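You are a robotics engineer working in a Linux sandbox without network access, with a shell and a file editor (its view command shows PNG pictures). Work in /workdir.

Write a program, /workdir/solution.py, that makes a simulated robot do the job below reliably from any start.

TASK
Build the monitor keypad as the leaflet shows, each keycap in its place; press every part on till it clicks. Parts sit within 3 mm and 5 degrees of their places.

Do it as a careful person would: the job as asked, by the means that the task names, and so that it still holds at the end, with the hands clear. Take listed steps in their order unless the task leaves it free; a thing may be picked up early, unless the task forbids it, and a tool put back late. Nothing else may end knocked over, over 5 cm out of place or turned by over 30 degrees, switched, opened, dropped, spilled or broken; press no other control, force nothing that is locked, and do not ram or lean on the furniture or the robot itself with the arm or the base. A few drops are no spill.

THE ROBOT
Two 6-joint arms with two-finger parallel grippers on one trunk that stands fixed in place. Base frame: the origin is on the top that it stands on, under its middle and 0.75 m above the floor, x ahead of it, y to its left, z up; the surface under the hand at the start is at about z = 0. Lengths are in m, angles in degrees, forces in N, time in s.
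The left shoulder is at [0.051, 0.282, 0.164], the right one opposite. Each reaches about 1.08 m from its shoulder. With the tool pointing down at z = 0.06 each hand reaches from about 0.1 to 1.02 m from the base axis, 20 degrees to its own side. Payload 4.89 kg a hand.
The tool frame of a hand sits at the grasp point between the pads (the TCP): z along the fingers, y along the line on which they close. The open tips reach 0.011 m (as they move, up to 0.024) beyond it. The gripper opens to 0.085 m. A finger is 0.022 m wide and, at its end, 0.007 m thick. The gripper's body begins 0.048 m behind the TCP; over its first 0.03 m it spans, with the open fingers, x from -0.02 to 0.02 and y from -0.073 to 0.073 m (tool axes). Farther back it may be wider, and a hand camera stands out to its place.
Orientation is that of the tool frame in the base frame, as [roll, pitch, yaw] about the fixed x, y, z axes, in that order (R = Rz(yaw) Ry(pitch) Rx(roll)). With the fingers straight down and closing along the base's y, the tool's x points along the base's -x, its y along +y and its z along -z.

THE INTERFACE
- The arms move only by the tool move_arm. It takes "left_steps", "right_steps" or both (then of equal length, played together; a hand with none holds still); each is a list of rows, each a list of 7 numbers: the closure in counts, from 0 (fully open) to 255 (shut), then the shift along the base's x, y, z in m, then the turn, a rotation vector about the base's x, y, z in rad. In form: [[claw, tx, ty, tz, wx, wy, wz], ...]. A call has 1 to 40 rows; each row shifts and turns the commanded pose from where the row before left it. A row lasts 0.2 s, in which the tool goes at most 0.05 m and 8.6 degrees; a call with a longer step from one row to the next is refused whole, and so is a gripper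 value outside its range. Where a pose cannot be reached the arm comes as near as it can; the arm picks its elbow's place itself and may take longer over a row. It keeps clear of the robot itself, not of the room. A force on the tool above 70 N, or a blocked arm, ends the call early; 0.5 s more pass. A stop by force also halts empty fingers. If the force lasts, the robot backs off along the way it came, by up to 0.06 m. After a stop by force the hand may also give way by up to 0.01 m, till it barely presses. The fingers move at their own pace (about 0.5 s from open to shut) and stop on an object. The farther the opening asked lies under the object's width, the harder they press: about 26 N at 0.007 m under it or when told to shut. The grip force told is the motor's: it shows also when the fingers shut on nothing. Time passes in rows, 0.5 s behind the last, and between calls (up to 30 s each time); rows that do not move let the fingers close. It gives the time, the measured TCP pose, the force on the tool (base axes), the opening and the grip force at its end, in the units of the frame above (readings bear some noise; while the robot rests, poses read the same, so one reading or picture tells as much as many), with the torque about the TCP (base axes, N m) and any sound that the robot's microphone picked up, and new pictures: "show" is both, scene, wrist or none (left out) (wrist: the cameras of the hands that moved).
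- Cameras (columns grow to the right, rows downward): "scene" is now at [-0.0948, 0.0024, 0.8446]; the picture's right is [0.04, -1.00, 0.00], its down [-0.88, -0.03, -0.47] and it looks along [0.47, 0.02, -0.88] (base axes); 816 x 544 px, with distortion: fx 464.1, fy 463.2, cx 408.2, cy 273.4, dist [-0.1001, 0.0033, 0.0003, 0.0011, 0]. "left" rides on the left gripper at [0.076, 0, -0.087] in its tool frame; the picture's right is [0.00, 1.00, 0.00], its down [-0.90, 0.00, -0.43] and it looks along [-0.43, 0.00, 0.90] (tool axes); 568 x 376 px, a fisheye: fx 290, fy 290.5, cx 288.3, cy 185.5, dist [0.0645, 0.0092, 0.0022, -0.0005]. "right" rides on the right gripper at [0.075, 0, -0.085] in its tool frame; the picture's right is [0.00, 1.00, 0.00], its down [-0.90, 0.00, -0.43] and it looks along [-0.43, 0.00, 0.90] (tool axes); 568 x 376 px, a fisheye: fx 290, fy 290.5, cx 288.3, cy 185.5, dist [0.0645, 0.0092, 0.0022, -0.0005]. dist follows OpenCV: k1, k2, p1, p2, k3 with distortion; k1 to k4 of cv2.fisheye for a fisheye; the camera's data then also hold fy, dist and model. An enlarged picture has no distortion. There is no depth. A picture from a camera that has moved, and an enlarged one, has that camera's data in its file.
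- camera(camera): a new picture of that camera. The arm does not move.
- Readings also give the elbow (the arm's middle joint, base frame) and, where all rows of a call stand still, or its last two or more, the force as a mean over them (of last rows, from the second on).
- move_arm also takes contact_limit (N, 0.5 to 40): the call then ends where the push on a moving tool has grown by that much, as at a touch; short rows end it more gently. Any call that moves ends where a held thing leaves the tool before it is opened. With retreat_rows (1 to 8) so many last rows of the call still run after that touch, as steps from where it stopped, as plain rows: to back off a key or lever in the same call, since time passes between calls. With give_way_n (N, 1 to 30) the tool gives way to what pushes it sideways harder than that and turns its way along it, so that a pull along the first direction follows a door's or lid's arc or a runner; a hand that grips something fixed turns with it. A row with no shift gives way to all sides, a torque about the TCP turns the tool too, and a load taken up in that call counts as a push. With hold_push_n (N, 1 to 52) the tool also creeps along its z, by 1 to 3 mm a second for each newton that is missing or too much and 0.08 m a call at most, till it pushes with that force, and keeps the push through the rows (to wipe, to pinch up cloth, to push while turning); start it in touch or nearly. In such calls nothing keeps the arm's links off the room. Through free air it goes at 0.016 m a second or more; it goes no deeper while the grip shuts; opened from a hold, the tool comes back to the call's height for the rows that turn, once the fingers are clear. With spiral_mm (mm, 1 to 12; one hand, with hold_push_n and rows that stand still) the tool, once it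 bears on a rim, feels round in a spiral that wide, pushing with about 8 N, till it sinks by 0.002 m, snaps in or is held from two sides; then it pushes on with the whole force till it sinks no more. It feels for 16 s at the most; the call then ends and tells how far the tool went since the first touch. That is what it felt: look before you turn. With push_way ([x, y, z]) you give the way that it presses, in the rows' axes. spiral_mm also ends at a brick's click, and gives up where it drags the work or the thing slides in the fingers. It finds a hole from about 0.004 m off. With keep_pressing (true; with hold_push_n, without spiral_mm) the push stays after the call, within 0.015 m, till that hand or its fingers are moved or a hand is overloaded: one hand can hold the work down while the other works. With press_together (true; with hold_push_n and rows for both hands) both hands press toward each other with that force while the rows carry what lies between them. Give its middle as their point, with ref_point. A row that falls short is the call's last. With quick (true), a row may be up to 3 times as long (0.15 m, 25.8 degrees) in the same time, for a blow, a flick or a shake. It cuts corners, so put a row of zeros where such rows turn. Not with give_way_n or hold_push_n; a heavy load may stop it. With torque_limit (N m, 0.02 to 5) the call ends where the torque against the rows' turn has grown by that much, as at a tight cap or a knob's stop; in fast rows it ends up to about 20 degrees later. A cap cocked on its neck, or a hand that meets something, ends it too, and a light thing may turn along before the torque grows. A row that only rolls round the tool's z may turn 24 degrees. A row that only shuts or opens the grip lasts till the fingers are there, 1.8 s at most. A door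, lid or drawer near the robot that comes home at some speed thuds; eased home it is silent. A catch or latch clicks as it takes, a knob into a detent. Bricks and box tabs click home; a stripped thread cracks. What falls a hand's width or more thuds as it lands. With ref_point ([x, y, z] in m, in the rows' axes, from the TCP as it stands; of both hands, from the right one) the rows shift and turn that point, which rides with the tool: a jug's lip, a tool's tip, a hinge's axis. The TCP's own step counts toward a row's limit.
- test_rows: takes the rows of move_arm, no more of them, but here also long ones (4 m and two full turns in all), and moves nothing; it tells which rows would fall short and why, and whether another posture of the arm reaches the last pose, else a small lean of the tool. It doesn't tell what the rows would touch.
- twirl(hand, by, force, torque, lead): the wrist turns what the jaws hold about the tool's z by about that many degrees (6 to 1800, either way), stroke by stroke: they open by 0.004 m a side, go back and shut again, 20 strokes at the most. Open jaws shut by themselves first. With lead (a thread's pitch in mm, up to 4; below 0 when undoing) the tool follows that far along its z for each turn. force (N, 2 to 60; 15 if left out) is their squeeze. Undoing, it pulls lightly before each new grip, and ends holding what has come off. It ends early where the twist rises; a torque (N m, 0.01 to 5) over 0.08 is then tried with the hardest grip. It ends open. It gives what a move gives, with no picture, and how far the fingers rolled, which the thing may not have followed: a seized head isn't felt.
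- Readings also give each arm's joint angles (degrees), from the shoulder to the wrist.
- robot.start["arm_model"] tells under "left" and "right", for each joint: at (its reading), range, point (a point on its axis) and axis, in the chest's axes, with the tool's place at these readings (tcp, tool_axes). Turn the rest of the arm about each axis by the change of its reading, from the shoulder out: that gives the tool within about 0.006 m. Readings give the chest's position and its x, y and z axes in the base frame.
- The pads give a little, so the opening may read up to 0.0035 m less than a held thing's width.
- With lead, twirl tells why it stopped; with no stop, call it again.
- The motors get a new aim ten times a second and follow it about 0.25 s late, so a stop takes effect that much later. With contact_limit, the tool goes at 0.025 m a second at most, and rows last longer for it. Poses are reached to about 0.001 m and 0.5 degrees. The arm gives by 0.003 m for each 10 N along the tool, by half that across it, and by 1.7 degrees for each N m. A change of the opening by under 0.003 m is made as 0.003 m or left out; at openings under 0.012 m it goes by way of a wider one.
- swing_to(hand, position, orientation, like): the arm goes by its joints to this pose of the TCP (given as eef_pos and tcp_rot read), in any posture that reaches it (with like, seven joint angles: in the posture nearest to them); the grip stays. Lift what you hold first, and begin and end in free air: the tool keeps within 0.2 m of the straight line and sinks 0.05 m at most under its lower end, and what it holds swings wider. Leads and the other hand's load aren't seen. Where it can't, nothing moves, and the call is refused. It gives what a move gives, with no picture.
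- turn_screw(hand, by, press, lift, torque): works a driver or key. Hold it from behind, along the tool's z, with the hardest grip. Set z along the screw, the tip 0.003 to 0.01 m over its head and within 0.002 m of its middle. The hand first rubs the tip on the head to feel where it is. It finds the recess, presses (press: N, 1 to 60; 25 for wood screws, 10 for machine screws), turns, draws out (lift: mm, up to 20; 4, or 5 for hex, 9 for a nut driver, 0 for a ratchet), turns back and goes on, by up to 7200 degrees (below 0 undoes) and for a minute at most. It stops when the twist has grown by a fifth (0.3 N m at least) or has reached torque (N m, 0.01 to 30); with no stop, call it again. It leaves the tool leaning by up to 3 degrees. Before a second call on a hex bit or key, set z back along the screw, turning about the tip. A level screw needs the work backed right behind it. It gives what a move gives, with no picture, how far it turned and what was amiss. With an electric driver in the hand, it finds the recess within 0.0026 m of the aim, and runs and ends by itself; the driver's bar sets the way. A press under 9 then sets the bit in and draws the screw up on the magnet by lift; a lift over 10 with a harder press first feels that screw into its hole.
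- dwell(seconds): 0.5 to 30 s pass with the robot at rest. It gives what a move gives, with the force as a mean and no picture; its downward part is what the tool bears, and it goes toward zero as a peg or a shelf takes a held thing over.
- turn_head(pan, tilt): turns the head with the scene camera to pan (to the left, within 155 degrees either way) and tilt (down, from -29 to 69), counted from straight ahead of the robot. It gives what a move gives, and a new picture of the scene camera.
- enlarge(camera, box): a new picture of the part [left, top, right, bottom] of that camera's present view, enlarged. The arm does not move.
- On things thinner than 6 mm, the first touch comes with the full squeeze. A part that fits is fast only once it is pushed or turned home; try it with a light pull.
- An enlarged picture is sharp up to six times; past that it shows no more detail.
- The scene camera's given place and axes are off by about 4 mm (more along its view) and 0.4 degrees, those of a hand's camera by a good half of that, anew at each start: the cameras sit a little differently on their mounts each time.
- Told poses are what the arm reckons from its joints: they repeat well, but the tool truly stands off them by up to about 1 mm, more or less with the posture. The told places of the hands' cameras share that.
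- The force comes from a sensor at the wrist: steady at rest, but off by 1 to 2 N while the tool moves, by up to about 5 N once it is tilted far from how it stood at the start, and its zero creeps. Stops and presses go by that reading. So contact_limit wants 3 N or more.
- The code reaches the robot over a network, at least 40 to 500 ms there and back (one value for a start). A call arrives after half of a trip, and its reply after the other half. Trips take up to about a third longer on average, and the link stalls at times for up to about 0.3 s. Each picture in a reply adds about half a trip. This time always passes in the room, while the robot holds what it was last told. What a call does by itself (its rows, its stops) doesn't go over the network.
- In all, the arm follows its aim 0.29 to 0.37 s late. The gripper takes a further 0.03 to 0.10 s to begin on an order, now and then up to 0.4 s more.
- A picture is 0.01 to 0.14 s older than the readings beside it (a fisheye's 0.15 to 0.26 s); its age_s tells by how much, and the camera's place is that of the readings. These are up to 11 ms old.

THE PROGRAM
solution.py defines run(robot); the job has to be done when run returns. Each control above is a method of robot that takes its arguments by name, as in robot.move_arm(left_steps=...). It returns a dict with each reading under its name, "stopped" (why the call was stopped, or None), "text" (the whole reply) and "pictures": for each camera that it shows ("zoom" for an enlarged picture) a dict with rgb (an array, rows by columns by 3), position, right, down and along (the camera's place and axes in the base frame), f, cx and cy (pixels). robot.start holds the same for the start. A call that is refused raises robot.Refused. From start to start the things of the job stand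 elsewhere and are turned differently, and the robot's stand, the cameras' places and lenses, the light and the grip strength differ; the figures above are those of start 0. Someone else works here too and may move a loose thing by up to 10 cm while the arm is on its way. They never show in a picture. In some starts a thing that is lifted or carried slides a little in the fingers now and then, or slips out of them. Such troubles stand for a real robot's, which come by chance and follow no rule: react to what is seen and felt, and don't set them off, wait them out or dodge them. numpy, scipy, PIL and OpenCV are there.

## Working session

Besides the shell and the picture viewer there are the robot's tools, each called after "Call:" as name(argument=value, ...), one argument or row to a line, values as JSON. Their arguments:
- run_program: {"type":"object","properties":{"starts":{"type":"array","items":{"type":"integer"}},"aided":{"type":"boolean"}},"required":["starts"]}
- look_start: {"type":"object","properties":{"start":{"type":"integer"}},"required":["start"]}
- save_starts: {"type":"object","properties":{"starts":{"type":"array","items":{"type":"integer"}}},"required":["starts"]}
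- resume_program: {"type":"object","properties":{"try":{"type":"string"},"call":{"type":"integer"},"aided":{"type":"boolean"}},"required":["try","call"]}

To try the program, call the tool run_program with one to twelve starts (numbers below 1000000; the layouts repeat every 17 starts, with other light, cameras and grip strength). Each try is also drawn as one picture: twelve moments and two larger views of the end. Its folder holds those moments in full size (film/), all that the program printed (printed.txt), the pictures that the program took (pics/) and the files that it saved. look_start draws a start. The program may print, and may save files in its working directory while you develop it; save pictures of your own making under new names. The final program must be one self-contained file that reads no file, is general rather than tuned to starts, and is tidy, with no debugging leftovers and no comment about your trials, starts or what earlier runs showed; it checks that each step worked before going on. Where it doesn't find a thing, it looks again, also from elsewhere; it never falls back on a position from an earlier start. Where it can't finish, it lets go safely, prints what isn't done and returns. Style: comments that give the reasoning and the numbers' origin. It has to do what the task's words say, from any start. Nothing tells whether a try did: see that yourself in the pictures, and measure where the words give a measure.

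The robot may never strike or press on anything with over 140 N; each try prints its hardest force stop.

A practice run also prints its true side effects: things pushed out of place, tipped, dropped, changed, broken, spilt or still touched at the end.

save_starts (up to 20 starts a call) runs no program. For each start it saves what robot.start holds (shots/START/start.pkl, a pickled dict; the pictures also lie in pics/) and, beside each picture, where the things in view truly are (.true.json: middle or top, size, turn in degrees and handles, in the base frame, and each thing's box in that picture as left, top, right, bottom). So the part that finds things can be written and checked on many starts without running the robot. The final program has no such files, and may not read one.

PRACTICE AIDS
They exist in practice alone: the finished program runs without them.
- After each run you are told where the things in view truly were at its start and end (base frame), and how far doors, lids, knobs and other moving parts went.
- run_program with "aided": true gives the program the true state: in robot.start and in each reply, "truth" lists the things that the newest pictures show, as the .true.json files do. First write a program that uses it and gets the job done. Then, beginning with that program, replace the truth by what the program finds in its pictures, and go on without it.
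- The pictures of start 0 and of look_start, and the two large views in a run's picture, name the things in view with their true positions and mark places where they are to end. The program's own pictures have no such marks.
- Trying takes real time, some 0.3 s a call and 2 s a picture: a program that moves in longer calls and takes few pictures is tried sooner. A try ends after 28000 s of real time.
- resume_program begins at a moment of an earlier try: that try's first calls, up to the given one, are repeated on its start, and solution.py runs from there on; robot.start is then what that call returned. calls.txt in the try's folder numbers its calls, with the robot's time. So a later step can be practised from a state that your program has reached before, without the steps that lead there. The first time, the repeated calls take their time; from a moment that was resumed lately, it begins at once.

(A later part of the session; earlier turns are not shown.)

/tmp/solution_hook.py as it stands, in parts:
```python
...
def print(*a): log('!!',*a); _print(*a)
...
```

Call:
resume_program(
  try="041_start118",
  call=412,
)

```text
start 118: the program ran to its end; ended at 778 s after 5 calls; force stops 0; side effects: keypad kit is still touched; kp green is still touched; picture: runs/042_start118/film.png
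truly, at the start (base frame, m): black key switch middle [0.351, 0.281, 0.015], turned 64.0 degrees; black key switch middle [0.365, 0.114, 0.015], turned -2.0 degrees; black key switch middle [0.322, 0.132, 0.015], turned 112.0 degrees; black key switch middle [0.407, 0.109, 0.015], turned -88.0 degrees; yellow keycap middle [0.364, -0.225, 0.012], turned -66.0 degrees; blue keycap middle [0.44, -0.134, 0.012], turned 34.0 degrees; green keycap middle [0.395, -0.283, 0.012], turned 169.0 degrees; red keycap middle [0.37, -0.152, 0.012], turned 80.0 degrees; blue display module middle [0.231, 0.189, 0.015], turned -11.0 degrees; black volume knob middle [0.314, -0.278, 0.015], turned 176.0 degrees; leaflet middle [0.646, -0.005, 0.133], turned -90.0 degrees; bezel clips carton middle [0.688, 0.345, 0.021], turned -96.0 degrees; hinges carton middle [0.678, 0.465, 0.026], turned -93.0 degrees; feet carton middle [0.688, -0.435, 0.025], turned -83.0 degrees; yellow cloth middle [0.404, 0.422, 0.022], its own corners [[0.294, 0.391, 0.001], [0.418, 0.385, 0.001], [0.448, 0.502, 0.001], [0.375, 0.368, 0.022]], 18% lying open; grey keypad case middle [0.378, -0.005, 0.022], turned -90.0 degrees
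truly, at the end (base frame, m): black key switch middle [0.378, -0.04, 0.028], turned -180.0 degrees; black key switch middle [0.378, -0.002, 0.027], turned 90.0 degrees; black key switch middle [0.378, 0.017, 0.026], turned 90.0 degrees; black key switch middle [0.378, -0.021, 0.028], turned 90.0 degrees; yellow keycap middle [0.378, 0.017, 0.036], turned -180.0 degrees; blue keycap middle [0.378, -0.002, 0.036], turned -90.0 degrees; green keycap middle [0.395, -0.283, 0.014], turned 169.0 degrees; red keycap middle [0.37, -0.152, 0.012], turned 80.0 degrees; blue display module middle [0.377, 0.051, 0.027], turned -90.0 degrees; black volume knob middle [0.314, -0.278, 0.015], turned 176.0 degrees; grey keypad case middle [0.378, -0.005, 0.022], turned -90.0 degrees; green kit board middle [0.378, -0.005, 0.008], turned -90.0 degrees; feet carton middle [0.688, -0.435, 0.025], turned -83.0 degrees; yellow cloth middle [0.404, 0.422, 0.022], its own corners [[0.294, 0.391, 0.001], [0.418, 0.385, 0.001], [0.448, 0.502, 0.001], [0.375, 0.368, 0.022]], 18% lying open; leaflet middle [0.646, -0.005, 0.133], turned -90.0 degrees; ribbons carton middle [0.668, -0.555, 0.025], turned -88.0 degrees
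start time_s: 774.8 | left_eef_pos: [0.4499, 0.3596, 0.3595] | left_tcp_rot: [179.8, 0.3, 179.9] | left_wrist_force: [-0.6, -0.2, 1.0] | left_mean force: [-0.56, -0.64, 0.81] | left_torque: [0.05, -0.1, 0.01] | left_grip_width: 0.0221 | left_gripper_force: 0.1 | left_joint angles: [-11.0, -16.5, 0.0, 102.2, 86.0, 90.1, -11.1] | left_elbow: [-0.057, 0.39, 0.571] | right_eef_pos: [0.3932, -0.2832, 0.0314] | right_tcp_rot: [179.5, 0.7, 169.2] | right_wrist_force: [-0.8, 0.4, 2.0] | right_mean force: [-0.91, 0.4, 1.77] | right_torque: [-0.1, -0.14, 0.02] | right_grip_width: 0.0221 | right_gripper_force: 0.1 | right_joint angles: [0.2, 0.0, 0.0, 144.0, 144.8, 89.6, 11.0] | right_elbow: [0.0599, -0.4131, 0.5892] | right joints allow a turn about the tool's z of: [160.0, -180.0] | chest position: [-0.0001, -0.0, 0.1639] | chest axes: [[1.0, 0.0, 0.0], [0.0, 1.0, 0.0], [0.0, 0.0, 1.0]] | head pan, til
shut time_s: 777.5 | left_eef_pos: [0.4499, 0.3596, 0.3595] | left_tcp_rot: [179.8, 0.3, 179.9] | left_wrist_force: [-0.4, -0.7, 0.8] | left_mean force: [-0.54, -0.65, 0.8] | left_torque: [0.09, -0.07, 0.01] | left_grip_width: 0.0221 | left_gripper_force: 0.1 | left_joint angles: [-11.0, -16.5, 0.0, 102.2, 86.0, 90.1, -11.1] | left_elbow: [-0.057, 0.39, 0.571] | right_eef_pos: [0.3931, -0.2831, 0.0315] | right_tcp_rot: [179.5, 0.6, 169.2] | right_wrist_force: [-1.4, 0.2, 4.3] | right_mean force: [-1.3, 0.14, 3.85] | right_torque: [-0.07, -0.05, 0.01] | right_grip_width: 0.0184 | right_gripper_force: 31.7 | right_joint angles: [0.3, 0.0, 0.0, 143.9, 144.6, 89.6, 11.1] | right_elbow: [0.0599, -0.4131, 0.5892] | right joints allow a turn about the tool's z of: [160.0, -180.0] | chest position: [-0.0001, -0.0, 0.1639] | chest axes: [[1.0, 0.0, 0.0], [0.0, 1.0, 0.0], [0.0, 0.0, 1.0]] |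 head pan, t
```

```bash
cd /workdir && cat > solution.py <<'EOF'
import numpy as np
def run(robot):
    def mv(tag, rows):
        r = robot.move_arm(right_steps=rows)
        print(tag, 'z %.1f' % (1000*r['right_eef_pos'][2]-24), r['right_wrist_force'], r.get('right_mean force'), 'w %.1f' % (1000*r['right_grip_width']), (r['stopped'] or '')[:90])
        return r
    o = 189
    still = lambda c: [[c,0,0,0,0,0,0]]
    mv('still', still(o)*3)
    mv('up', [[o,0,0,.003,0,0,0]]+still(o)*2)
    for k in range(3):
        mv('down', [[o,0,0,-.001,0,0,0]]+still(o)*2)
    for level in range(3):
        for k in range(6):
            mv('shut', still(255))
            mv('open', still(o))
        mv('down', [[o,0,0,-.001,0,0,0]]+still(o)*2) if level == 0 else mv('up', [[o,0,0,.002,0,0,0]]+still(o)*2)
EOF
```

```text
(no output)
```

Call:
resume_program(
  try="041_start118",
  call=412,
)

```text
start 118: the program ran to its end; ended at 836 s after 44 calls; force stops 2, the hardest at 70 N; side effects: none; picture: runs/043_start118/film.png
truly, at the start (base frame, m): black key switch middle [0.351, 0.281, 0.015], turned 64.0 degrees; black key switch middle [0.365, 0.114, 0.015], turned -2.0 degrees; black key switch middle [0.322, 0.132, 0.015], turned 112.0 degrees; black key switch middle [0.407, 0.109, 0.015], turned -88.0 degrees; yellow keycap middle [0.364, -0.225, 0.012], turned -66.0 degrees; blue keycap middle [0.44, -0.134, 0.012], turned 34.0 degrees; green keycap middle [0.395, -0.283, 0.012], turned 169.0 degrees; red keycap middle [0.37, -0.152, 0.012], turned 80.0 degrees; blue display module middle [0.231, 0.189, 0.015], turned -11.0 degrees; black volume knob middle [0.314, -0.278, 0.015], turned 176.0 degrees; leaflet middle [0.646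, -0.005, 0.133], turned -90.0 degrees; bezel clips carton middle [0.688, 0.345, 0.021], turned -96.0 degrees; hinges carton middle [0.678, 0.465, 0.026], turned -93.0 degrees; feet carton middle [0.688, -0.435, 0.025], turned -83.0 degrees; yellow cloth middle [0.404, 0.422, 0.022], its own corners [[0.294, 0.391, 0.001], [0.418, 0.385, 0.001], [0.448, 0.502, 0.001], [0.375, 0.368, 0.022]], 18% lying open; grey keypad case middle [0.378, -0.005, 0.022], turned -90.0 degrees
truly, at the end (base frame, m): black key switch middle [0.378, -0.04, 0.028], turned -180.0 degrees; black key switch middle [0.378, -0.021, 0.028], turned 90.0 degrees; yellow keycap middle [0.378, 0.017, 0.036], turned -179.0 degrees; blue keycap middle [0.378, -0.002, 0.036], turned -90.0 degrees; green keycap middle [0.396, -0.284, 0.012], turned 169.0 degrees; red keycap middle [0.37, -0.152, 0.012], turned 80.0 degrees; blue display module middle [0.377, 0.051, 0.027], turned -90.0 degrees; black volume knob middle [0.314, -0.278, 0.015], turned 176.0 degrees; grey keypad case middle [0.378, -0.005, 0.022], turned -90.0 degrees; green kit board middle [0.378, -0.005, 0.008], turned -90.0 degrees; feet carton middle [0.688, -0.435, 0.025], turned -83.0 degrees; yellow cloth middle [0.404, 0.422, 0.022], its own corners [[0.294, 0.391, 0.001], [0.418, 0.385, 0.001], [0.448, 0.502, 0.001], [0.375, 0.368, 0.022]], 18% lying open; leaflet middle [0.646, -0.005, 0.133], turned -90.0 degrees; ribbons carton middle [0.668, -0.555, 0.025], turned -88.0 degrees; bezel clips carton middle [0.688, 0.345, 0.021], turned -96.0 degrees; hinges carton middle [0.678, 0.465, 0.026], turned -93.0 degrees
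0.79, 0.47, 0.3] w 22.1 
down z 8.0 [-0.8, 0.3, 0.4] [-0.77, 0.43, 0.11] w 22.1 
down z 7.3 [-0.5, 0.5, 1.7] [-0.5, 0.37, 1.71] w 22.1 
shut z 8.9 [-0.9, 1.2, 4.0] [-3.52, -1.1, 9.43] w 17.9 stopped in row 1 (right hand): the force on the tool passed its limit at 70 N (the reading
open z 8.9 [-0.7, 0.4, 0.5] [-0.76, 0.49, 0.75] w 22.1 
shut z 9.0 [-0.8, 0.3, 0.4] [-0.81, 0.5, 0.44] w 17.9 
open z 8.9 [-0.7, 0.4, 0.4] [-0.84, 0.5, 0.45] w 22.3 
shut z 9.8 [-0.2, 0.1, 1.1] [-2.04, 0.37, 3.82] w 18.9 stopped in row 1 (right hand): the force on the tool passed its limit at 70 N (the reading
open z 9.4 [-0.7, 0.2, 0.6] [-0.7, 0.3, 0.53] w 21.6 
shut z 10.2 [-1.4, 0.4, 3.0] [-1.03, 0.42, 1.78] w 17.3 
open z 9.3 [-0.6, 0.5, 0.2] [-0.65, 0.53, 1.05] w 22.1 
shut z 10.2 [-1.4, 0.4, 2.8] [-1.06, 0.39, 1.84] w 17.3 
open z 9.3 [-0.7, 0.3, 0.4] [-0.91, 0.25, 1.13] w 22.1 
shut z 10.0 [-1.2, 0.2, 3.0] [-1.03, 0.3, 1.66] w 17.7 
open z 9.5 [-0.7, 0.5, 0.3] [-0.83, 0.51, 1.4] w 22.1 
down z 8.4 [-0.7, 0.4, 0.7] [-0.75, 0.42, 0.57] w 22.1 
shut z 8.4 [-0.8, 0.4, 0.6] [-0.75, 0.41, 0.63] w 17.9 
open z 8.3 [-0.7, 0.4, 0.8] [-0.75, 0.45, 0.63] w 22.3 
shut z 8.3 [-0.8, 0.3, 0.7] [-0.78, 0.34, 0.64] w 17.9 
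open z 8.2 [-0.9, 0.4, 1.0] [-0.79, 0.32, 0.65] w 22.3 
shut z 8.3 [-0.4, 0.4, 1.0] [-0.83, 0.36, 1.15] w 17.9 
open z 8.3 [-0.9, 0.3, 0.8] [-0.65, 0.36, 0.9] w 22.3 
shut z 8.3 [-0.6, 0.3, 1.0] [-0.71, 0.33, 1.05] w 17.9 
open z 8.3 [-0.6, 0.2, 0.8] [-0.65, 0.33, 0.79] w 22.3 
shut z 8.3 [-0.8, 0.3, 1.1] [-0.7, 0.27, 0.99] w 17.9 
open z 8.3 [-0.7, 0.4, 0.8] [-0.61, 0.23, 0.78] w 22.3 
shut z 8.3 [-0.4, 0.1, 1.0] [-0.72, 0.22, 1.16] w 17.9 
open z 8.3 [-0.8, 0.1, 0.8] [-0.58, 0.21, 0.72] w 22.3 
up z 10.1 [-0.8, 0.1, 0.0] [-0.85, 0.09, 0.28] w 22.3 
shut z 10.6 [-0.7, 0.3, 1.8] [-0.88, 0.12, 1.15] w 17.3 
open z 10.5 [-0.7, -0.1, 0.3] [-0.54, 0.13, 0.66] w 22.1 
shut z 11.0 [-0.8, 0.1, 1.0] [-0.69, 0.13, 0.7] w 16.8 
open z 10.0 [-0.9, 0.3, 0.3] [-0.74, 0.29, 0.52] w 21.6 
shut z 10.9 [-0.4, 0.7, 0.4] [-0.61, 0.39, 0.5] w 17.3 
open z 9.8 [-0.4, 0.6, 0.4] [-0.38, 0.43, 0.55] w 22.1 
shut z 10.7 [-0.8, 0.3, 2.0] [-0.67, 0.49, 1.68] w 17.3 
open z 10.7 [-0.4, 0.6, 0.6] [-0.33, 0.46, 0.93] w 22.1 
shut z 10.9 [-0.8, 0.3, 1.2] [-0.5, 0.49, 1.16] w 16.8 
open z 10.3 [-0.6, 0.5, 0.7] [-0.46, 0.5, 0.87] w 21.6 
shut z 10.8 [-0.5, 0.4, 1.6] [-0.6, 0.37, 1.49] w 16.8 
open z 10.8 [-0.2, 0.3, 0.6] [-0.31, 0.35, 0.89] w 22.1 
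up z 12.5 [-0.2, 0.6, 0.4] [-0.42, 0.42, 0.47] w 22.1
```

```bash
cd /workdir && cat runs/043_start118/printed.txt
```

```text
still z 7.4 [-0.4, 0.4, 2.0] [-0.42, 0.3, 1.92] w 22.1 
up z 10.2 [-1.0, 0.6, 0.1] [-1.08, 0.58, 0.26] w 22.1 
down z 9.0 [-0.7, 0.3, 0.4] [-0.79, 0.47, 0.3] w 22.1 
down z 8.0 [-0.8, 0.3, 0.4] [-0.77, 0.43, 0.11] w 22.1 
down z 7.3 [-0.5, 0.5, 1.7] [-0.5, 0.37, 1.71] w 22.1 
shut z 8.9 [-0.9, 1.2, 4.0] [-3.52, -1.1, 9.43] w 17.9 stopped in row 1 (right hand): the force on the tool passed its limit at 70 N (the reading
open z 8.9 [-0.7, 0.4, 0.5] [-0.76, 0.49, 0.75] w 22.1 
shut z 9.0 [-0.8, 0.3, 0.4] [-0.81, 0.5, 0.44] w 17.9 
open z 8.9 [-0.7, 0.4, 0.4] [-0.84, 0.5, 0.45] w 22.3 
shut z 9.8 [-0.2, 0.1, 1.1] [-2.04, 0.37, 3.82] w 18.9 stopped in row 1 (right hand): the force on the tool passed its limit at 70 N (the reading
open z 9.4 [-0.7, 0.2, 0.6] [-0.7, 0.3, 0.53] w 21.6 
shut z 10.2 [-1.4, 0.4, 3.0] [-1.03, 0.42, 1.78] w 17.3 
open z 9.3 [-0.6, 0.5, 0.2] [-0.65, 0.53, 1.05] w 22.1 
shut z 10.2 [-1.4, 0.4, 2.8] [-1.06, 0.39, 1.84] w 17.3 
open z 9.3 [-0.7, 0.3, 0.4] [-0.91, 0.25, 1.13] w 22.1 
shut z 10.0 [-1.2, 0.2, 3.0] [-1.03, 0.3, 1.66] w 17.7 
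open z 9.5 [-0.7, 0.5, 0.3] [-0.83, 0.51, 1.4] w 22.1 
down z 8.4 [-0.7, 0.4, 0.7] [-0.75, 0.42, 0.57] w 22.1 
shut z 8.4 [-0.8, 0.4, 0.6] [-0.75, 0.41, 0.63] w 17.9 
open z 8.3 [-0.7, 0.4, 0.8] [-0.75, 0.45, 0.63] w 22.3 
shut z 8.3 [-0.8, 0.3, 0.7] [-0.78, 0.34, 0.64] w 17.9 
open z 8.2 [-0.9, 0.4, 1.0] [-0.79, 0.32, 0.65] w 22.3 
shut z 8.3 [-0.4, 0.4, 1.0] [-0.83, 0.36, 1.15] w 17.9 
open z 8.3 [-0.9, 0.3, 0.8] [-0.65, 0.36, 0.9] w 22.3 
shut z 8.3 [-0.6, 0.3, 1.0] [-0.71, 0.33, 1.05] w 17.9 
open z 8.3 [-0.6, 0.2, 0.8] [-0.65, 0.33, 0.79] w 22.3 
shut z 8.3 [-0.8, 0.3, 1.1] [-0.7, 0.27, 0.99] w 17.9 
open z 8.3 [-0.7, 0.4, 0.8] [-0.61, 0.23, 0.78] w 22.3 
shut z 8.3 [-0.4, 0.1, 1.0] [-0.72, 0.22, 1.16] w 17.9 
open z 8.3 [-0.8, 0.1, 0.8] [-0.58, 0.21, 0.72] w 22.3 
up z 10.1 [-0.8, 0.1, 0.0] [-0.85, 0.09, 0.28] w 22.3 
shut z 10.6 [-0.7, 0.3, 1.8] [-0.88, 0.12, 1.15] w 17.3 
open z 10.5 [-0.7, -0.1, 0.3] [-0.54, 0.13, 0.66] w 22.1 
shut z 11.0 [-0.8, 0.1, 1.0] [-0.69, 0.13, 0.7] w 16.8 
open z 10.0 [-0.9, 0.3, 0.3] [-0.74, 0.29, 0.52] w 21.6 
shut z 10.9 [-0.4, 0.7, 0.4] [-0.61, 0.39, 0.5] w 17.3 
open z 9.8 [-0.4, 0.6, 0.4] [-0.38, 0.43, 0.55] w 22.1 
shut z 10.7 [-0.8, 0.3, 2.0] [-0.67, 0.49, 1.68] w 17.3 
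open z 10.7 [-0.4, 0.6, 0.6] [-0.33, 0.46, 0.93] w 22.1 
shut z 10.9 [-0.8, 0.3, 1.2] [-0.5, 0.49, 1.16] w 16.8 
open z 10.3 [-0.6, 0.5, 0.7] [-0.46, 0.5, 0.87] w 21.6 
shut z 10.8 [-0.5, 0.4, 1.6] [-0.6, 0.37, 1.49] w 16.8 
open z 10.8 [-0.2, 0.3, 0.6] [-0.31, 0.35, 0.89] w 22.1 
up z 12.5 [-0.2, 0.6, 0.4] [-0.42, 0.42, 0.47] w 22.1 
```

```bash
cd /workdir && cat > solution.py <<'EOF'
import numpy as np
def run(robot):
    def mv(rows):
        return robot.move_arm(right_steps=rows)
    o = 189
    still = lambda c: [[c,0,0,0,0,0,0]]
    z = lambda r: 1000*r['right_eef_pos'][2]-24
    r = mv(still(o)*2)
    for mode in ('direct', 'two'):
        for height in (7.2, 8.1, 9.0):
            out = []
            for k in range(12):
                d = round(height - z(r))
                if d: r = mv([[o,0,0,d/1000,0,0,0]]+still(o)*2)
                z0 = z(r); stop = ''
                if mode == 'two':
                    r = mv(still(203)); stop += 'A' if r['stopped'] else ''
                r = mv(still(255)); stop += 'B' if r['stopped'] else ''
                out.append('%.1f:%.1f%s' % (z0, 1000*r['right_grip_width'], stop))
                r = mv(still(o))
            print(mode, height, ' '.join(out))
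EOF
```

```text
(no output)
```

Call:
resume_program(
  try="041_start118",
  call=412,
)

```text
start 118: the program ran to its end; ended at 1053 s after 196 calls; force stops 0; side effects: none; picture: runs/044_start118/film.png
truly, at the start (base frame, m): black key switch middle [0.351, 0.281, 0.015], turned 64.0 degrees; black key switch middle [0.365, 0.114, 0.015], turned -2.0 degrees; black key switch middle [0.322, 0.132, 0.015], turned 112.0 degrees; black key switch middle [0.407, 0.109, 0.015], turned -88.0 degrees; yellow keycap middle [0.364, -0.225, 0.012], turned -66.0 degrees; blue keycap middle [0.44, -0.134, 0.012], turned 34.0 degrees; green keycap middle [0.395, -0.283, 0.012], turned 169.0 degrees; red keycap middle [0.37, -0.152, 0.012], turned 80.0 degrees; blue display module middle [0.231, 0.189, 0.015], turned -11.0 degrees; black volume knob middle [0.314, -0.278, 0.015], turned 176.0 degrees; leaflet middle [0.646, -0.005, 0.133], turned -90.0 degrees; bezel clips carton middle [0.688, 0.345, 0.021], turned -96.0 degrees; hinges carton middle [0.678, 0.465, 0.026], turned -93.0 degrees; feet carton middle [0.688, -0.435, 0.025], turned -83.0 degrees; yellow cloth middle [0.404, 0.422, 0.022], its own corners [[0.294, 0.391, 0.001], [0.418, 0.385, 0.001], [0.448, 0.502, 0.001], [0.375, 0.368, 0.022]], 18% lying open; grey keypad case middle [0.378, -0.005, 0.022], turned -90.0 degrees
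truly, at the end (base frame, m): black key switch middle [0.378, -0.04, 0.028], turned -180.0 degrees; black key switch middle [0.378, -0.021, 0.028], turned 90.0 degrees; yellow keycap middle [0.378, 0.017, 0.036], turned -179.0 degrees; blue keycap middle [0.378, -0.002, 0.036], turned -90.0 degrees; green keycap middle [0.4, -0.284, 0.012], turned 169.0 degrees; red keycap middle [0.37, -0.152, 0.012], turned 80.0 degrees; blue display module middle [0.377, 0.051, 0.027], turned -90.0 degrees; black volume knob middle [0.314, -0.278, 0.015], turned 176.0 degrees; grey keypad case middle [0.378, -0.005, 0.022], turned -90.0 degrees; green kit board middle [0.378, -0.005, 0.008], turned -90.0 degrees; feet carton middle [0.688, -0.435, 0.025], turned -83.0 degrees; yellow cloth middle [0.404, 0.422, 0.022], its own corners [[0.294, 0.391, 0.001], [0.418, 0.385, 0.001], [0.448, 0.502, 0.001], [0.375, 0.368, 0.022]], 18% lying open; leaflet middle [0.646, -0.005, 0.133], turned -90.0 degrees; ribbons carton middle [0.668, -0.555, 0.025], turned -88.0 degrees; bezel clips carton middle [0.688, 0.345, 0.021], turned -96.0 degrees; hinges carton middle [0.678, 0.465, 0.026], turned -93.0 degrees
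direct 7.2 7.4:18.4 7.4:17.9 7.5:18.4 7.5:18.4 7.5:18.4 7.5:18.4 7.5:17.9 7.5:17.9 7.5:17.9 7.5:17.9 7.5:18.4 7.5:18.4
direct 8.1 7.5:18.4 8.5:17.9 8.4:18.4 8.3:17.9 8.3:17.9 8.3:17.9 8.3:17.9 8.3:17.9 8.3:17.9 8.3:18.4 8.3:18.4 8.3:18.4
direct 9.0 9.2:17.9 9.2:17.7 7.3:17.9 9.1:17.9 9.3:17.7 8.7:17.9 8.7:17.9 8.9:17.9 8.9:17.9 9.3:17.3 8.8:17.9 8.8:17.9
two 7.2 7.5:17.9 7.4:17.9 7.1:18.4 7.4:17.9 7.4:17.9 7.4:17.9 7.4:17.9 7.4:17.9 7.4:17.9 7.4:17.9 7.4:17.9 7.4:17.9
two 8.1 7.4:17.9 7.7:17.9 7.6:17.9 7.6:17.9 7.6:17.9 7.6:17.9 7.6:17.9 7.6:17.9 7.6:17.9 7.6:17.9 7.6:17.9 7.6:17.9
two 9.0 8.7:17.9 8.6:17.9 8.6:17.9 8.6:17.9 8.6:17.9 8.6:17.9 8.6:17.9 9.4:17.7 9.1:17.9 9.2:17.3 8.7:17.9 8.6:17.9
```

```bash
cd /workdir && cat src/*.py > solution.py && python3 -c "import ast;ast.parse(open('solution.py').read())" && awk 'length>116{print FILENAME": "FNR": "length}' solution.py; (python3 -m pyflakes solution.py 2>&1 | head); grep -n -i "open(\|pickle\|truth\|start [0-9]\|trial\|debug\|TODO" solution.py; cat src/00_head.py src/10_geom.py src/20_shapes.py src/30_view.py src/35_paint.py
```

```text
python3.13: No module named pyflakes
"""Builds the monitor keypad in the leaflet's order: four switches, display, four keycaps, knob.

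The scene camera finds the case and the loose parts. Each hand then calibrates its own camera on the
case's screws, so that what it sees and where it goes agree to a few tenths of a millimetre. A part
is found again from close by, by fitting its shape to the pictures; one that is hemmed in or has
fallen over is first set down in the open. It is measured once more between the pads, pushed in by
feel, and counted as done only if it has clicked and is seen in its place. A step that fails ends
with an empty hand, a new look and another attempt.

Lengths are in millimetres and angles in degrees, except in the calls to the robot.
"""

import contextlib
import functools
import itertools

import cv2
import numpy as np
from scipy import ndimage
from scipy.optimize import least_squares
from scipy.spatial import ConvexHull
from scipy.spatial.transform import Rotation


# ---------------------------------------------------------------- poses, as 4 x 4 matrices

X, Y, Z = np.eye(3)


def pose(rot=None, at=(0, 0, 0)):
    out = np.eye(4)
    out[:3, :3] = np.eye(3) if rot is None else rot
    out[:3, 3] = at
    return out


def turn(axis, degrees):
    return Rotation.from_rotvec(unit(axis) * np.radians(degrees)).as_matrix()


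def unit(v):
    v = np.asarray(v, float)
    return v / (np.linalg.norm(v, axis=-1, keepdims=True) + 1e-12)


def inverse(t):
    return pose(t[:3, :3].T, -t[:3, :3].T @ t[:3, 3])


def apply(t, points):
    return np.asarray(points, float) @ t[:3, :3].T + t[:3, 3]


def shifted(t, by):
    return pose(t[:3, :3], t[:3, 3] + by)


def twist(d):
    """The pose for a shift d[:3] and a rotation vector d[3:] in degrees."""
    return pose(Rotation.from_rotvec(d[3:], degrees=True).as_matrix(), d[:3])


def rotvec(rot):
    return Rotation.from_matrix(rot).as_rotvec(degrees=True)


def angle(a, b):
    return np.degrees(np.arccos(np.clip(unit(a) @ unit(b), -1, 1)))


def swing(a, b):
    """The smallest rotation that takes direction a to direction b."""
    axis = np.cross(a, b)
    if np.linalg.norm(axis) < 1e-9:
        axis = np.cross(a, X if abs(unit(a)[0]) < 0.9 else Y)
    return turn(axis, angle(a, b))


def heading(v):
    return np.degrees(np.arctan2(v[1], v[0]))


def wrap(degrees, period=360.0):
    return (degrees + period / 2) % period - period / 2


def pointing_down(yaw):
    """Fingers straight down; at yaw 0 they close along y with the camera toward the robot."""
    return turn(Z, yaw) @ np.diag([-1.0, 1.0, -1.0])


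# ---------------------------------------------------------------- shapes


def rectangle(w, d=None, at=(0, 0)):
    return np.array([[1, 1], [-1, 1], [-1, -1], [1, -1]]) * [w / 2, (d or w) / 2] + at


def circle(diameter, at=(0, 0), sides=24):
    a = np.arange(sides) * 2 * np.pi / sides
    return np.c_[np.cos(a), np.sin(a)] * diameter / 2 + at


class Solid:
    """A convex body through outlines at rising heights; a single outline makes a flat mark."""

    def __init__(self, colour, *rings, underside=False):
        self.colour, self.flat = colour, len(rings) == 1
        n = len(rings[0][1])
        self.corners = np.vstack([np.c_[outline, np.full(n, z)] for z, outline in rings])
        self.levels = rings[0][0], rings[-1][0]
        ring = np.arange(n)
        if self.flat:
            self.faces = [ring[::-1] if underside else ring]
        else:
            self.faces = [ring[::-1], ring + n * (len(rings) - 1)]
            self.faces += [np.array([i, (i + 1) % n, (i + 1) % n + n, i + n]) + n * k
                           for k in range(len(rings) - 1) for i in range(n)]
        self.normals = unit([np.cross(self.corners[f], self.corners[np.roll(f, -1)]).sum(0)
                             for f in self.faces])
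        self.offsets = np.array([m @ self.corners[f[0]] for m, f in zip(self.normals, self.faces)])

    def edge_samples(self, pitch):
        """Rows of: point, direction, both adjoining normals, and 1 on a rounded side, whose
        edges show only as its outline."""
        sides = {}
        for normal, face in zip(self.normals, self.faces):
            for i, j in zip(face, np.roll(face, -1)):
                sides.setdefault((min(i, j), max(i, j)), []).append(normal)
        rows = []
        for (i, j), normals in sides.items():
            a, b = self.corners[i], self.corners[j]
            rounded = not self.flat and len(self.faces[0]) > 8 and a[2] != b[2]
            count = max(1, int(np.linalg.norm(b - a) / pitch))
            for s in (np.arange(count) + 1) / (count + 1):
                rows.append([*(a + s * (b - a)), *unit(b - a), *normals[0], *normals[-1], rounded])
        return np.array(rows, float)

    def hides(self, points, eye):
        """Which of the points lie behind this body, seen from the eye."""
        height = points @ self.normals.T - self.offsets + 0.05
        rate = (eye - points) @ self.normals.T
        with np.errstate(divide="ignore", invalid="ignore"):
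            crossing = -height / rate
        enter = np.where(rate < 0, crossing, 0).max(1)
        leave = np.where(rate >= 0, crossing, 1).min(1)
        return np.maximum(enter, 0) < leave

    def distance(self, points):
        """Distance from the body: exact in front of a face, too small beyond an edge."""
        return (points @ self.normals.T - self.offsets).max(-1)


class Shape:
    """Solids stacked along z, with the origin in the middle of the underside."""

    def __init__(self, solids, symmetry=1, pitch=1.0):
        self.solids, self.symmetry = solids, symmetry
        self.bodies = [s for s in solids if not s.flat]
        self.corners = np.vstack([s.corners for s in self.bodies or solids])
        self.middle = (self.corners.min(0) + self.corners.max(0)) / 2
        self.radius = np.linalg.norm(self.corners - self.middle, axis=1).max()
        self.edges = np.vstack([s.edge_samples(pitch) for s in solids])
        self.colours = sorted({s.colour for s in solids})

    def visible_edges(self, eye):
        points, to_eye = self.edges[:, :3], eye - self.edges[:, :3]
        first = (self.edges[:, 6:9] * to_eye).sum(1) > 0
        second = (self.edges[:, 9:12] * to_eye).sum(1) > 0
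        seen = np.where(self.edges[:, 12] > 0, first ^ second, first | second)
        seen[seen] = ~self.hides(points[seen], eye)
        return self.edges[seen, :3], self.edges[seen, 3:6]

    def hides(self, points, eye):
        hidden = np.zeros(len(points), bool)
        for body in self.bodies:
            hidden |= body.hides(points, eye)
        return hidden

    def distance(self, points):
        return np.min([body.distance(points) for body in self.bodies], axis=0)


def box(colour, size, at=(0, 0, 0)):
    outline = rectangle(size[0], size[1], at[:2])
    return Solid(colour, (at[2], outline), (at[2] + size[2], outline))


# ---------------------------------------------------------------- pictures and fitting


def camera_pose(picture):
    axes = np.array([picture["right"], picture["down"], picture["along"]], float).T
    return pose(Rotation.from_matrix(axes).as_matrix(), 1000 * np.asarray(picture["position"]))


class View:
    """An enlarged picture, which is a pinhole camera's. `mount` corrects the camera's told pose."""

    def __init__(self, picture, mount=None, told=None):
        self.rgb = np.asarray(picture["rgb"], np.float32)
        self.told = camera_pose(picture) if told is None else told
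        self.f, self.centre = picture["f"], np.array([picture["cx"], picture["cy"]])
        self.size = np.array(self.rgb.shape[1::-1])
        # The root evens out the grain and lifts the faint edges between dark faces.
        self.tones = cv2.GaussianBlur(np.sqrt(self.rgb + 4), (0, 0), 1.0)
        self.set_mount(np.eye(4) if mount is None else mount)

    def set_mount(self, mount):
        self.pose = self.told @ mount
        self.eye = self.pose[:3, 3]

    def project(self, points):
        local = (np.asarray(points, float) - self.eye) @ self.pose[:3, :3]
        return self.f * local[..., :2] / local[..., 2:] + self.centre

    def on_level(self, pixel, z):
        ray = self.pose[:3, :3] @ np.r_[(pixel - self.centre) / self.f, 1]
        return self.eye + ray * (z - self.eye[2]) / ray[2]

    def scale(self, point):
        """Pixels to the millimetre at that point."""
        return self.f / ((point - self.eye) @ self.pose[:3, 2])

    def inside(self, pixels, margin=0):
        return ((pixels > margin) & (pixels < self.size - 1 - margin)).all(-1)


def match_edges(view, shape, place, reach, hiding=()):
    """Pairs the shape's visible edge points with the nearest edges of the picture, up to
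    `reach` mm away. Gives the points, the lines' normals and places, and the weights."""
    points, ways = shape.visible_edges(apply(inverse(place), view.eye))
    world = apply(place, points)
    scale = view.scale(apply(place, shape.middle))
    span = max(3.0, reach * scale)
    pixels = view.project(world)
    along = view.project(world + 0.1 * ways @ place[:3, :3].T) - pixels
    keep = view.inside(pixels, span + 2) & (np.linalg.norm(along, axis=1) > 0.025 * scale)
    for other, other_place in hiding:
        back = inverse(other_place)
        keep &= ~other.hides(apply(back, world), apply(back, view.eye))
    points, pixels, along = points[keep], pixels[keep], unit(along[keep])
    normals = along[:, ::-1] * [1, -1]
    if not len(points):
        return points, normals, np.zeros(0), np.zeros(0)
    step = max(0.5, span / 16)
    offsets = np.arange(-np.ceil(span / step) - 2, np.ceil(span / step) + 3) * step
    lines = pixels[:, None] + offsets[:, None] * normals[:, None]
    profile = sum(cv2.remap(view.tones, np.float32(lines + side * scale * along[:, None]), None,
                            cv2.INTER_LINEAR, borderMode=cv2.BORDER_REPLICATE)
                  for side in (-0.3, -0.15, 0, 0.15, 0.3)) / 5
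    slope = np.linalg.norm(profile[:, 2:] - profile[:, :-2], axis=2) / (2 * step)
    left, mid, right = slope[:, :-2], slope[:, 1:-1], slope[:, 2:]
    floor = 0.03 + np.percentile(slope, 35) * 2
    # Strength counts only up to a point, so that a faint edge nearby beats a bold one far off.
    merit = mid ** 2 / (mid ** 2 + floor ** 2) * (mid >= left) * (mid > right)
    best = (merit * mid ** 0.25 * np.exp(-(offsets[2:-2] / span) ** 2)).argmax(1)
    at = np.arange(len(points)), best
    peak = (left[at] - right[at]) / (2 * np.minimum(left[at] - 2 * mid[at] + right[at], -1e-6))
    found = offsets[2:-2][best] + np.clip(peak, -1, 1) * step
    return points, normals, (pixels * normals).sum(1) + found, merit[at] ** 2


def fit_edges(views, shape, place, reaches=(1.6, 1.0, 0.6, 0.35, 0.35), prior=None, hiding=()):
    """Moves the shape till its edges lie on those of the pictures. `prior` is the expected pose
    with its spread along and about the shape's own axes. Gives the pose and the share of the
    edges that the pictures bear out."""
    centre = pose(at=shape.middle)
    expected, spread = prior or (place, [30] * 6)
    stiffness = 1 / np.asarray(spread, float)
    support = 0.0
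    for reach in reaches:
        matches = [(view, *match_edges(view, shape, place, reach, hiding)) for view in views]
        if sum(len(m[1]) for m in matches) < 12:
            return place, 0.0
        for _ in range(3):
            rows, errors, weights, limits = [], [], [], []
            for view, points, normals, lines, weight in matches:
                to_camera = inverse(view.pose) @ place
                local = apply(to_camera, points)
                flat = (normals * local[:, :2]).sum(1) / local[:, 2]
                pull = np.c_[normals, -flat] @ to_camera[:3, :3]
                rows.append(np.c_[pull, np.radians(np.cross(points - shape.middle, pull))])
                errors.append(((lines - normals @ view.centre) / view.f - flat) * local[:, 2])
                weights.append(weight)
                limits.append(np.maximum(reach / 4, 0.6 * local[:, 2] / view.f))
            rows, errors, limits = np.vstack(rows), np.hstack(errors), np.hstack(limits)
            weights = np.hstack(weights) / (1 + (errors / limits) ** 2) ** 2
            support = np.mean(weights > 0.15)
            # Neighbouring samples share their errors: each counts as good to four times the limit.
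            weights = weights / (4 * limits) ** 2
            off = inverse(place @ centre) @ expected @ centre
            off = np.r_[off[:3, 3], rotvec(off[:3, :3])]
            step = np.linalg.solve((rows.T * weights) @ rows + np.diag(stiffness ** 2),
                                   (rows.T * weights) @ errors + stiffness ** 2 * off)
            place = place @ centre @ twist(step) @ inverse(centre)
    return place, support



def fit_around(views, shape, place, spread, rises=(0,), reaches=(1.6, 1.0, 0.6, 0.5), hiding=()):
    """The best of several fits that begin a little apart, since from a millimetre off a fit can
    take one side of a printed line for the other."""
    starts = [shifted(place, by) for by in itertools.product((0, -1, 1), (0, -1, 1), rises)]
    return max((fit_edges(views, shape, guess, reaches, (guess, spread), hiding) for guess in starts),
               key=lambda fit: fit[1])

def paint(view, shape, place, corner, zoom, size):
    """The shape as the view would show it, as numbers of its colours (from 1; 0 is the ground).
    The drawing begins at pixel `corner` of the view and has `zoom` pixels to each of its own."""
    eye = apply(inverse(place), view.eye)
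    labels = np.zeros((size, size), np.uint8)
    # The solids are stacked, so the order of their heights is also their order in depth.
    for solid in sorted(shape.solids, key=lambda s: -max(s.levels[0] - eye[2], eye[2] - s.levels[1])):
        if solid.flat and solid.normals[0] @ eye < solid.offsets[0]:
            continue
        outline = np.int32(16 * zoom * (view.project(apply(place, solid.corners)) - corner))
        cv2.fillConvexPoly(labels, cv2.convexHull(outline), 1 + shape.colours.index(solid.colour), shift=4)
    return labels
```

```bash
cd /workdir && cat src/36_find.py src/37_survey.py
```

```text
# Colours as log brightness, log red/green and log blue/green, less those of the green board in the
# same picture, which takes out the light and the camera's cast. Each has a mean and a spread.
PART_COLOURS = {
    "black": ((-1.2, 0.24, 0.04), (0.33, 0.09, 0.10)),
    "white": ((0.1, 0.26, 0.0), (0.38, 0.07, 0.11)),
    "silver": ((0.05, 0.29, 0.05), (0.35, 0.05, 0.07)),
    "orange": ((-0.65, 0.93, -0.38), (0.38, 0.16, 0.22)),
    "gold": ((-0.5, 0.5, -0.6), (0.45, 0.12, 0.25)),
    "navy": ((-0.7, -0.07, 0.5), (0.35, 0.08, 0.14)),
    "yellow": ((-0.45, 0.46, -1.05), (0.38, 0.08, 0.28)),
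    "blue": ((-0.6, -0.2, 0.57), (0.35, 0.10, 0.13)),
    "green": ((-0.8, -0.4, -0.46), (0.35, 0.11, 0.13)),
    "red": ((-0.7, 1.17, -0.05), (0.35, 0.18, 0.12)),
}
PART_COLOURS.update({"dim " + c: (np.subtract(PART_COLOURS[c][0], (0.5, 0, 0)), (0.5, 0.2, 0.3)) for c in CAPS})
# With the share that each takes of the surroundings.
GROUND_COLOURS = [
    (0.5, (-0.1, 0.01, 0.0), (0.3, 0.04, 0.06)),      # board
    (0.3, (-0.05, 0.26, 0.09), (0.3, 0.04, 0.06)),    # table, case and its nest
    (0.03, (-0.2, 0.52, 0.13), (0.4, 0.06, 0.06)),    # pink holders
    (0.05, (-0.8, 0.45, 0.0), (0.25, 0.05, 0.06)),    # the robot's brown pad
]
TELLING_COLOURS = {"switch": ("black", "orange"), "display": ("navy",), "knob": ("black",),
                   **{c: (c,) for c in CAPS}}
SURE = 3.0  # no single pixel counts for more than this log ratio
# Tilts at which the parts come to rest or lean; the fit finds the rest.
TILTS = (0, 25, 55, 86, 110, 138, 180)


def log_colour(rgb):
    logs = np.log(rgb + 6)
    return np.stack([logs.mean(-1), logs[..., 0] - logs[..., 1], logs[..., 2] - logs[..., 1]], -1)


def board_colour(rgb):
    """The board's colour in a picture of which it fills a third or more. Whatever the camera's
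    cast, it is the least red of the large things."""
    colours = log_colour(cv2.resize(rgb, None, fx=0.125, fy=0.125, interpolation=cv2.INTER_AREA)).reshape(-1, 3)
    tint = np.median(colours[np.abs(colours[:, 1] - np.percentile(colours[:, 1], 20)) < 0.05, 1:], axis=0)
    return np.median(colours[(np.abs(colours[:, 1:] - tint) < (0.1, 0.15)).all(1)], axis=0)


def density(colours, mean, spread):
    """A bell with long tails, for glare and coloured shadows."""
    far = (((colours - np.float32(mean)) / np.float32(spread)) ** 2).sum(-1)
    return (1 + far / 8) ** -5.5 / (15 * np.prod(spread))


def ground_density(colours):
    return 0.02 + sum(share * density(colours, *colour) for share, *colour in GROUND_COLOURS)


def evidence(rgb, board, names):
    """For each named colour, how much likelier every pixel is that colour than the surroundings.
    White is never sure, as the table looks much the same in a warm light."""
    colours = log_colour(rgb) - np.float32(board)
    ground = ground_density(colours)
    ratios = {name: np.log(density(colours, *PART_COLOURS[name]) / ground) for name in names}
    return [np.float32(np.clip(ratios[name], -SURE, 0.7 if name == "white" else SURE)) for name in names]


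def attitudes(shape, step, rolls):
    """Rotations that cover the ways in which a part can lie: in yaws `step` apart, and tilted about
    lines `rolls` apart, which at 90 are its sides' edges."""
    for roll, tilt in itertools.product(np.arange(0, 360 / shape.symmetry, rolls), TILTS):
        level = tilt % 180 == 0
        if not level or roll == 0:
            for yaw in np.arange(0, 360 / shape.symmetry if level else 360, step):
                yield turn(Z, yaw) @ turn(X, tilt) @ turn(Z, roll)


class Patch:
    """The surroundings of a point in a view, with the evidence for one shape's colours and edges."""

    def __init__(self, view, shape, near, radius, fineness):
        self.view, self.shape, self.fineness = view, shape, fineness
        self.zoom = fineness / view.scale(near)
        self.inner = 2 * int(1.15 * shape.radius * fineness) + 1
        self.size = self.inner + 2 * int(radius * fineness)
        self.corner = view.project(near) - self.size // 2 / self.zoom
        warp = np.c_[np.eye(2), -self.corner] * self.zoom
        soft = cv2.GaussianBlur(view.rgb, (0, 0), max(0.6, 0.4 / self.zoom))
        rgb = cv2.warpAffine(soft, warp, (self.size,) * 2, borderMode=cv2.BORDER_REPLICATE)
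        shown = cv2.warpAffine(np.ones(soft.shape[:2], np.float32), warp, (self.size,) * 2) > 0.99
        self.maps = [m * shown for m in evidence(rgb, view.board, shape.colours)]
        # Edges are far steeper than the soft shadows, which stay under 0.5 in root tones a mm.
        slope = sum(g ** 2 for g in np.gradient(np.sqrt(rgb + 4), axis=(0, 1))).sum(2) * fineness ** 2
        self.outlines = cv2.GaussianBlur(slope / (slope + 1), (0, 0), 0.5 * fineness) - 0.25

    def locate(self, place):
        """Where on its level the shape's middle is best put, and the evidence for it there."""
        middle = apply(place, self.shape.middle)
        corner = self.view.project(middle) - self.inner // 2 / self.zoom
        labels = paint(self.view, self.shape, place, corner, self.zoom, self.inner)
        borders = cv2.morphologyEx(labels, cv2.MORPH_GRADIENT, np.ones((2, 2))) > 0
        total = sum(cv2.matchTemplate(m, np.float32(labels == i + 1), cv2.TM_CCORR)
                    for i, m in enumerate(self.maps))
        total += cv2.matchTemplate(self.outlines, np.float32(borders), cv2.TM_CCORR) * 5 * self.fineness
        _, score, _, at = cv2.minMaxLoc(total)
        return self.view.on_level(self.corner + (np.array(at) + self.inner // 2) / self.zoom, middle[2]), score

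    def agreement(self, place):
        """The evidence within the shape's outline, less the edges there that the shape does not
        account for, as a share of what an upright part could give."""
        labels = paint(self.view, self.shape, place, self.corner, self.zoom, self.size)
        total = sum(m[labels == i + 1].sum() for i, m in enumerate(self.maps))
        points, _ = self.shape.visible_edges(apply(inverse(place), self.view.eye))
        for pixel in (self.view.project(apply(place, points)) - self.corner) * self.zoom:
            cv2.circle(labels, np.int32(16 * pixel), int(16 * 1.3 * self.fineness), 0, -1, shift=4)
        total -= 2 * SURE * np.maximum(self.outlines[labels > 0], 0).sum()
        footprint = np.prod(np.ptp(self.shape.corners, axis=0)[:2])
        return total / (SURE * footprint * self.fineness ** 2)


def meeting_point(views, points):
    """The point nearest to the lines of sight through the points, one for each view. Their mean
    decides only what the lines leave open."""
    normal, aim = 0.02 * np.eye(3), 0.02 * np.mean(points, axis=0)
    for view, point in zip(views, points):
        ray = unit(point - view.eye)
        across = np.eye(3) - np.outer(ray, ray)
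        normal, aim = normal + across, aim + across @ point
    return np.linalg.solve(normal, aim)


def guesses(patches, rotations, near, level):
    """For each attitude, the best first, the places where the shape fits best: on that level by
    each view alone, since glare may mislead one of them, and by all views at any height."""
    shape, found = patches[0].shape, []
    for rot in rotations:
        place = pose(rot, near - rot @ shape.middle)
        place[2, 3] += level - apply(place, shape.corners)[:, 2].min()
        middles, scores = zip(*(patch.locate(place) for patch in patches))
        if len(patches) > 1:
            middles += (meeting_point([patch.view for patch in patches], middles),)
        found.append((sum(scores), [pose(rot, middle - rot @ shape.middle) for middle in middles]))
    return [places for _, places in sorted(found, key=lambda f: -f[0])]


def difference(shape, a, b):
    """The angle between two poses of a shape, given its symmetry."""
    return min(np.linalg.norm(rotvec(a[:3, :3].T @ b[:3, :3] @ turn(Z, 360 * k / shape.symmetry)))
               for k in range(shape.symmetry))


class Part:
    """A part that was seen, with its agreement in colour and in edges."""

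    def __init__(self, kind, place, agreement=1.0, edges=1.0):
        self.kind, self.shape, self.place, self.fit = kind, SHAPES[kind], place, agreement + edges
        # Colour alone is had by any large thing of that colour, and a quarter of the edges by chance.
        self.merit = np.clip(agreement + 0.2, 0, 0.7) * max(edges - 0.25, 0)

    @property
    def middle(self):
        return apply(self.place, self.shape.middle)

    @property
    def tilt(self):
        return angle(self.place[:3, 2], Z)

    def near(self, point, distance):
        return np.linalg.norm((self.middle - point)[:2]) < distance


def recognise(views, kind, near, radius, level, tries=8, fineness=2.0, step=12, rolls=90):
    """The part as it best explains the pictures near a point. Several unlike guesses are refined,
    as outlines alone can mislead; in a close race the upright one wins."""
    shape, tried, found = SHAPES[kind], [], []
    patches = [Patch(view, shape, near, radius, fineness) for view in views]
    for places in guesses(patches, attitudes(shape, step, rolls), near, level):
        if len(tried) < tries and all(difference(shape, places[0], other[0]) > 22 for other in tried):
            tried.append(places)
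    for guess in itertools.chain(*tried):
        place, edges = fit_edges(views, shape, guess, (2.0, 1.5, 1.0, 0.7, 0.6, 0.6), (guess, [6] * 3 + [15] * 3))
        found.append(Part(kind, place, np.mean([patch.agreement(place) for patch in patches]), edges))
    return max(found, key=lambda part: part.fit + 0.06 * (part.tilt < 7))


def overhead(views, place, half, fineness):
    """The plane z = 0 of a pose as seen from straight above, pieced together from the views."""
    axes = [np.arange(-h, h, 1 / fineness) for h in half]
    points = apply(place, np.stack(np.meshgrid(*axes, [0.0]), -1)[:, :, 0])
    picture = np.zeros(points.shape, np.float32)
    for view in views:
        pixels = np.float32(view.project(points))
        soft = cv2.GaussianBlur(view.rgb, (0, 0), 0.4 * view.scale(place[:3, 3]) / fineness)
        shown = view.inside(pixels)
        picture[shown] = cv2.remap(soft, pixels, None, cv2.INTER_LINEAR)[shown]
    return picture


def stencil(outlines, corner, size, fineness):
    """Draws (value, outline) pairs, one over the other."""
    picture = np.zeros(np.int32(np.multiply(size[::-1], fineness)), np.float32)
    for value, outline in outlines:
        cv2.fillConvexPoly(picture, np.int32((outline[:, :2] - corner) * fineness * 16), value, shift=4)
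    return picture


def find_case(views):
    """The case's pose, and how well it fits, from the pattern that the case, its nest and the part
    holders make on the green board."""
    fineness, half, corner = 0.5, 500, np.array([-260, -100])
    area = pose(at=(330, 0, PLATE - 5))
    redness = log_colour(overhead(views, area, (half, half), fineness))[..., 1] - views[0].board[1]
    pattern = stencil([(0.26, s.corners[:4]) for s in NEST + [CASE]] + [(0, hole) for hole in HOLES]
                      + [(0.45, s.corners[:4]) for s in HOLDERS], corner, (380, 190), fineness)
    found = []
    for yaw in range(-180, 180, 2):
        spin = cv2.getRotationMatrix2D((half * fineness,) * 2, yaw, 1)
        turned = cv2.warpAffine(np.clip(redness, 0, 0.5), spin, redness.shape, borderValue=0.26)
        _, score, _, at = cv2.minMaxLoc(cv2.matchTemplate(turned, pattern, cv2.TM_CCOEFF_NORMED))
        middle = np.array(at) / fineness - corner - half
        found.append((score, area @ pose(turn(Z, yaw)) @ pose(at=(*middle, 5))))
    return max(found, key=lambda f: f[0])


def colour_spots(view, level):
    """Pairs of a kind of part and a point on that level, where a small patch of its colours stands
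    alone. Colour that goes on to two opposite sides belongs to an edge or to something large."""
    zoom = 0.7 / view.scale(view.on_level(view.size / 2, level))
    small = cv2.resize(view.rgb, None, fx=zoom, fy=zoom, interpolation=cv2.INTER_AREA)
    ground = np.float32(ground_density(log_colour(small) - np.float32(view.board)) > 0.25)
    in_the_open = cv2.blur(ground, (45, 45)) > 0.55
    in_the_open &= view.inside(np.indices(ground.shape)[::-1].transpose(1, 2, 0) / zoom, 8 / zoom)
    sides = np.int32(np.round(circle(34, sides=16)))[:8]
    for kind, colours in TELLING_COLOURS.items():
        likely = np.clip(np.max(evidence(small, view.board, colours), axis=0) / SURE, 0, 1)
        share = cv2.blur(likely, (11, 11))
        beside = [np.minimum(*(ndimage.shift(share, s, order=0, mode="nearest") for s in (side, -side)))
                  for side in sides]
        alone = in_the_open & (share - 2 * np.max(beside, axis=0) > 0.07)
        smooth = cv2.GaussianBlur(share, (0, 0), 2)
        for row, column in zip(*np.nonzero(alone & (smooth == ndimage.maximum_filter(smooth, 17)))):
            yield kind, view.on_level((np.array([column, row]) + 0.5) / zoom, level)


def best_of(parts):
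    """The sightings without those that are a poorer reading of the same thing."""
    kept = []
    for part in sorted(parts, key=lambda p: -p.fit):
        if part.merit > 0.04 and not any(other.near(part.middle, 14 if part.merit > 0.15 else 22)
                                         for other in kept):
            kept.append(part)
    return kept


def find_heaps(views):
    """The yellow cloth as solids that hold it: its folds rise to about 75 mm in its middle."""
    half = np.array([300, 560])
    picture = overhead(views, pose(at=(380, 0, 0)), half, 0.5)
    yellow = np.max(evidence(picture, views[0].board, ("yellow", "gold")), axis=0) > 1.5
    labels, count = ndimage.label(ndimage.binary_opening(yellow, iterations=2))
    heaps = []
    for label in range(1, count + 1):
        points = 2.0 * np.argwhere(labels == label)[:, ::-1] - half + (380, 0)
        if len(points) > 500:
            outline = points[ConvexHull(points).vertices]
            heaps.append(Solid("cloth", (0, outline), (20, outline), (75, (outline + points.mean(0)) / 2)))
    return heaps


def align_plate(view, case, reach):
    """Shifts the case's pose till its holes and screws lie on the dark places of the picture.
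    Heights are tried as well, since the camera's told place is least sure along its view."""
    def sharpened(picture):
        return picture - cv2.GaussianBlur(picture, (0, 0), 16)

    half = np.array([80, 22])
    pattern = sharpened(stencil([(-1, o) for o in HOLES + [s.corners for s in SCREWS.solids]], -half, 2 * half, 2))
    found = []
    for rise in range(-10, 9, 2):
        plane = shifted(case, rise * Z)
        picture = sharpened(np.sqrt(overhead([view], plane, half + reach, 2).mean(2)))
        _, score, _, at = cv2.minMaxLoc(cv2.matchTemplate(picture, pattern, cv2.TM_CCOEFF_NORMED))
        found.append((score, plane @ pose(at=(*(np.array(at) / 2 - reach), 0))))
    rough = max(found, key=lambda f: f[0])[1]
    return fit_edges([view], SCREWS, rough, (2.5, 1.6, 1.0, 0.6, 0.35, 0.35), (rough, [5, 5, 5, 0.5, 0.5, 2]))


def calibrate(views, case):
    """The camera's error on its mount and the case's pose, from the screws as one hand sees them
    with its wrist turned three ways. The plate is level, and its height is known by touch."""
    matches = [match_edges(view, SCREWS, align_plate(view, case, 12)[0], 0.5) for view in views]

    def errors(x):
        out = [x[:6] * [0.1, 0.1, 0.1, 1.2, 1.2, 1.2], x[8:11] * [30, 100, 100]]
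        for view, (points, normals, lines, weights) in zip(views, matches):
            view.set_mount(twist(x[:6]))
            pixels = view.project(apply(case @ twist(x[6:]), points))
            out.append(((pixels * normals).sum(1) - lines) / view.scale(case[:3, 3]) * np.sqrt(weights))
        return np.hstack(out)

    fit = least_squares(errors, np.zeros(12), loss="soft_l1", f_scale=0.15)
    return twist(fit.x[:6]), case @ twist(fit.x[6:]), np.abs(fit.fun).mean()
```

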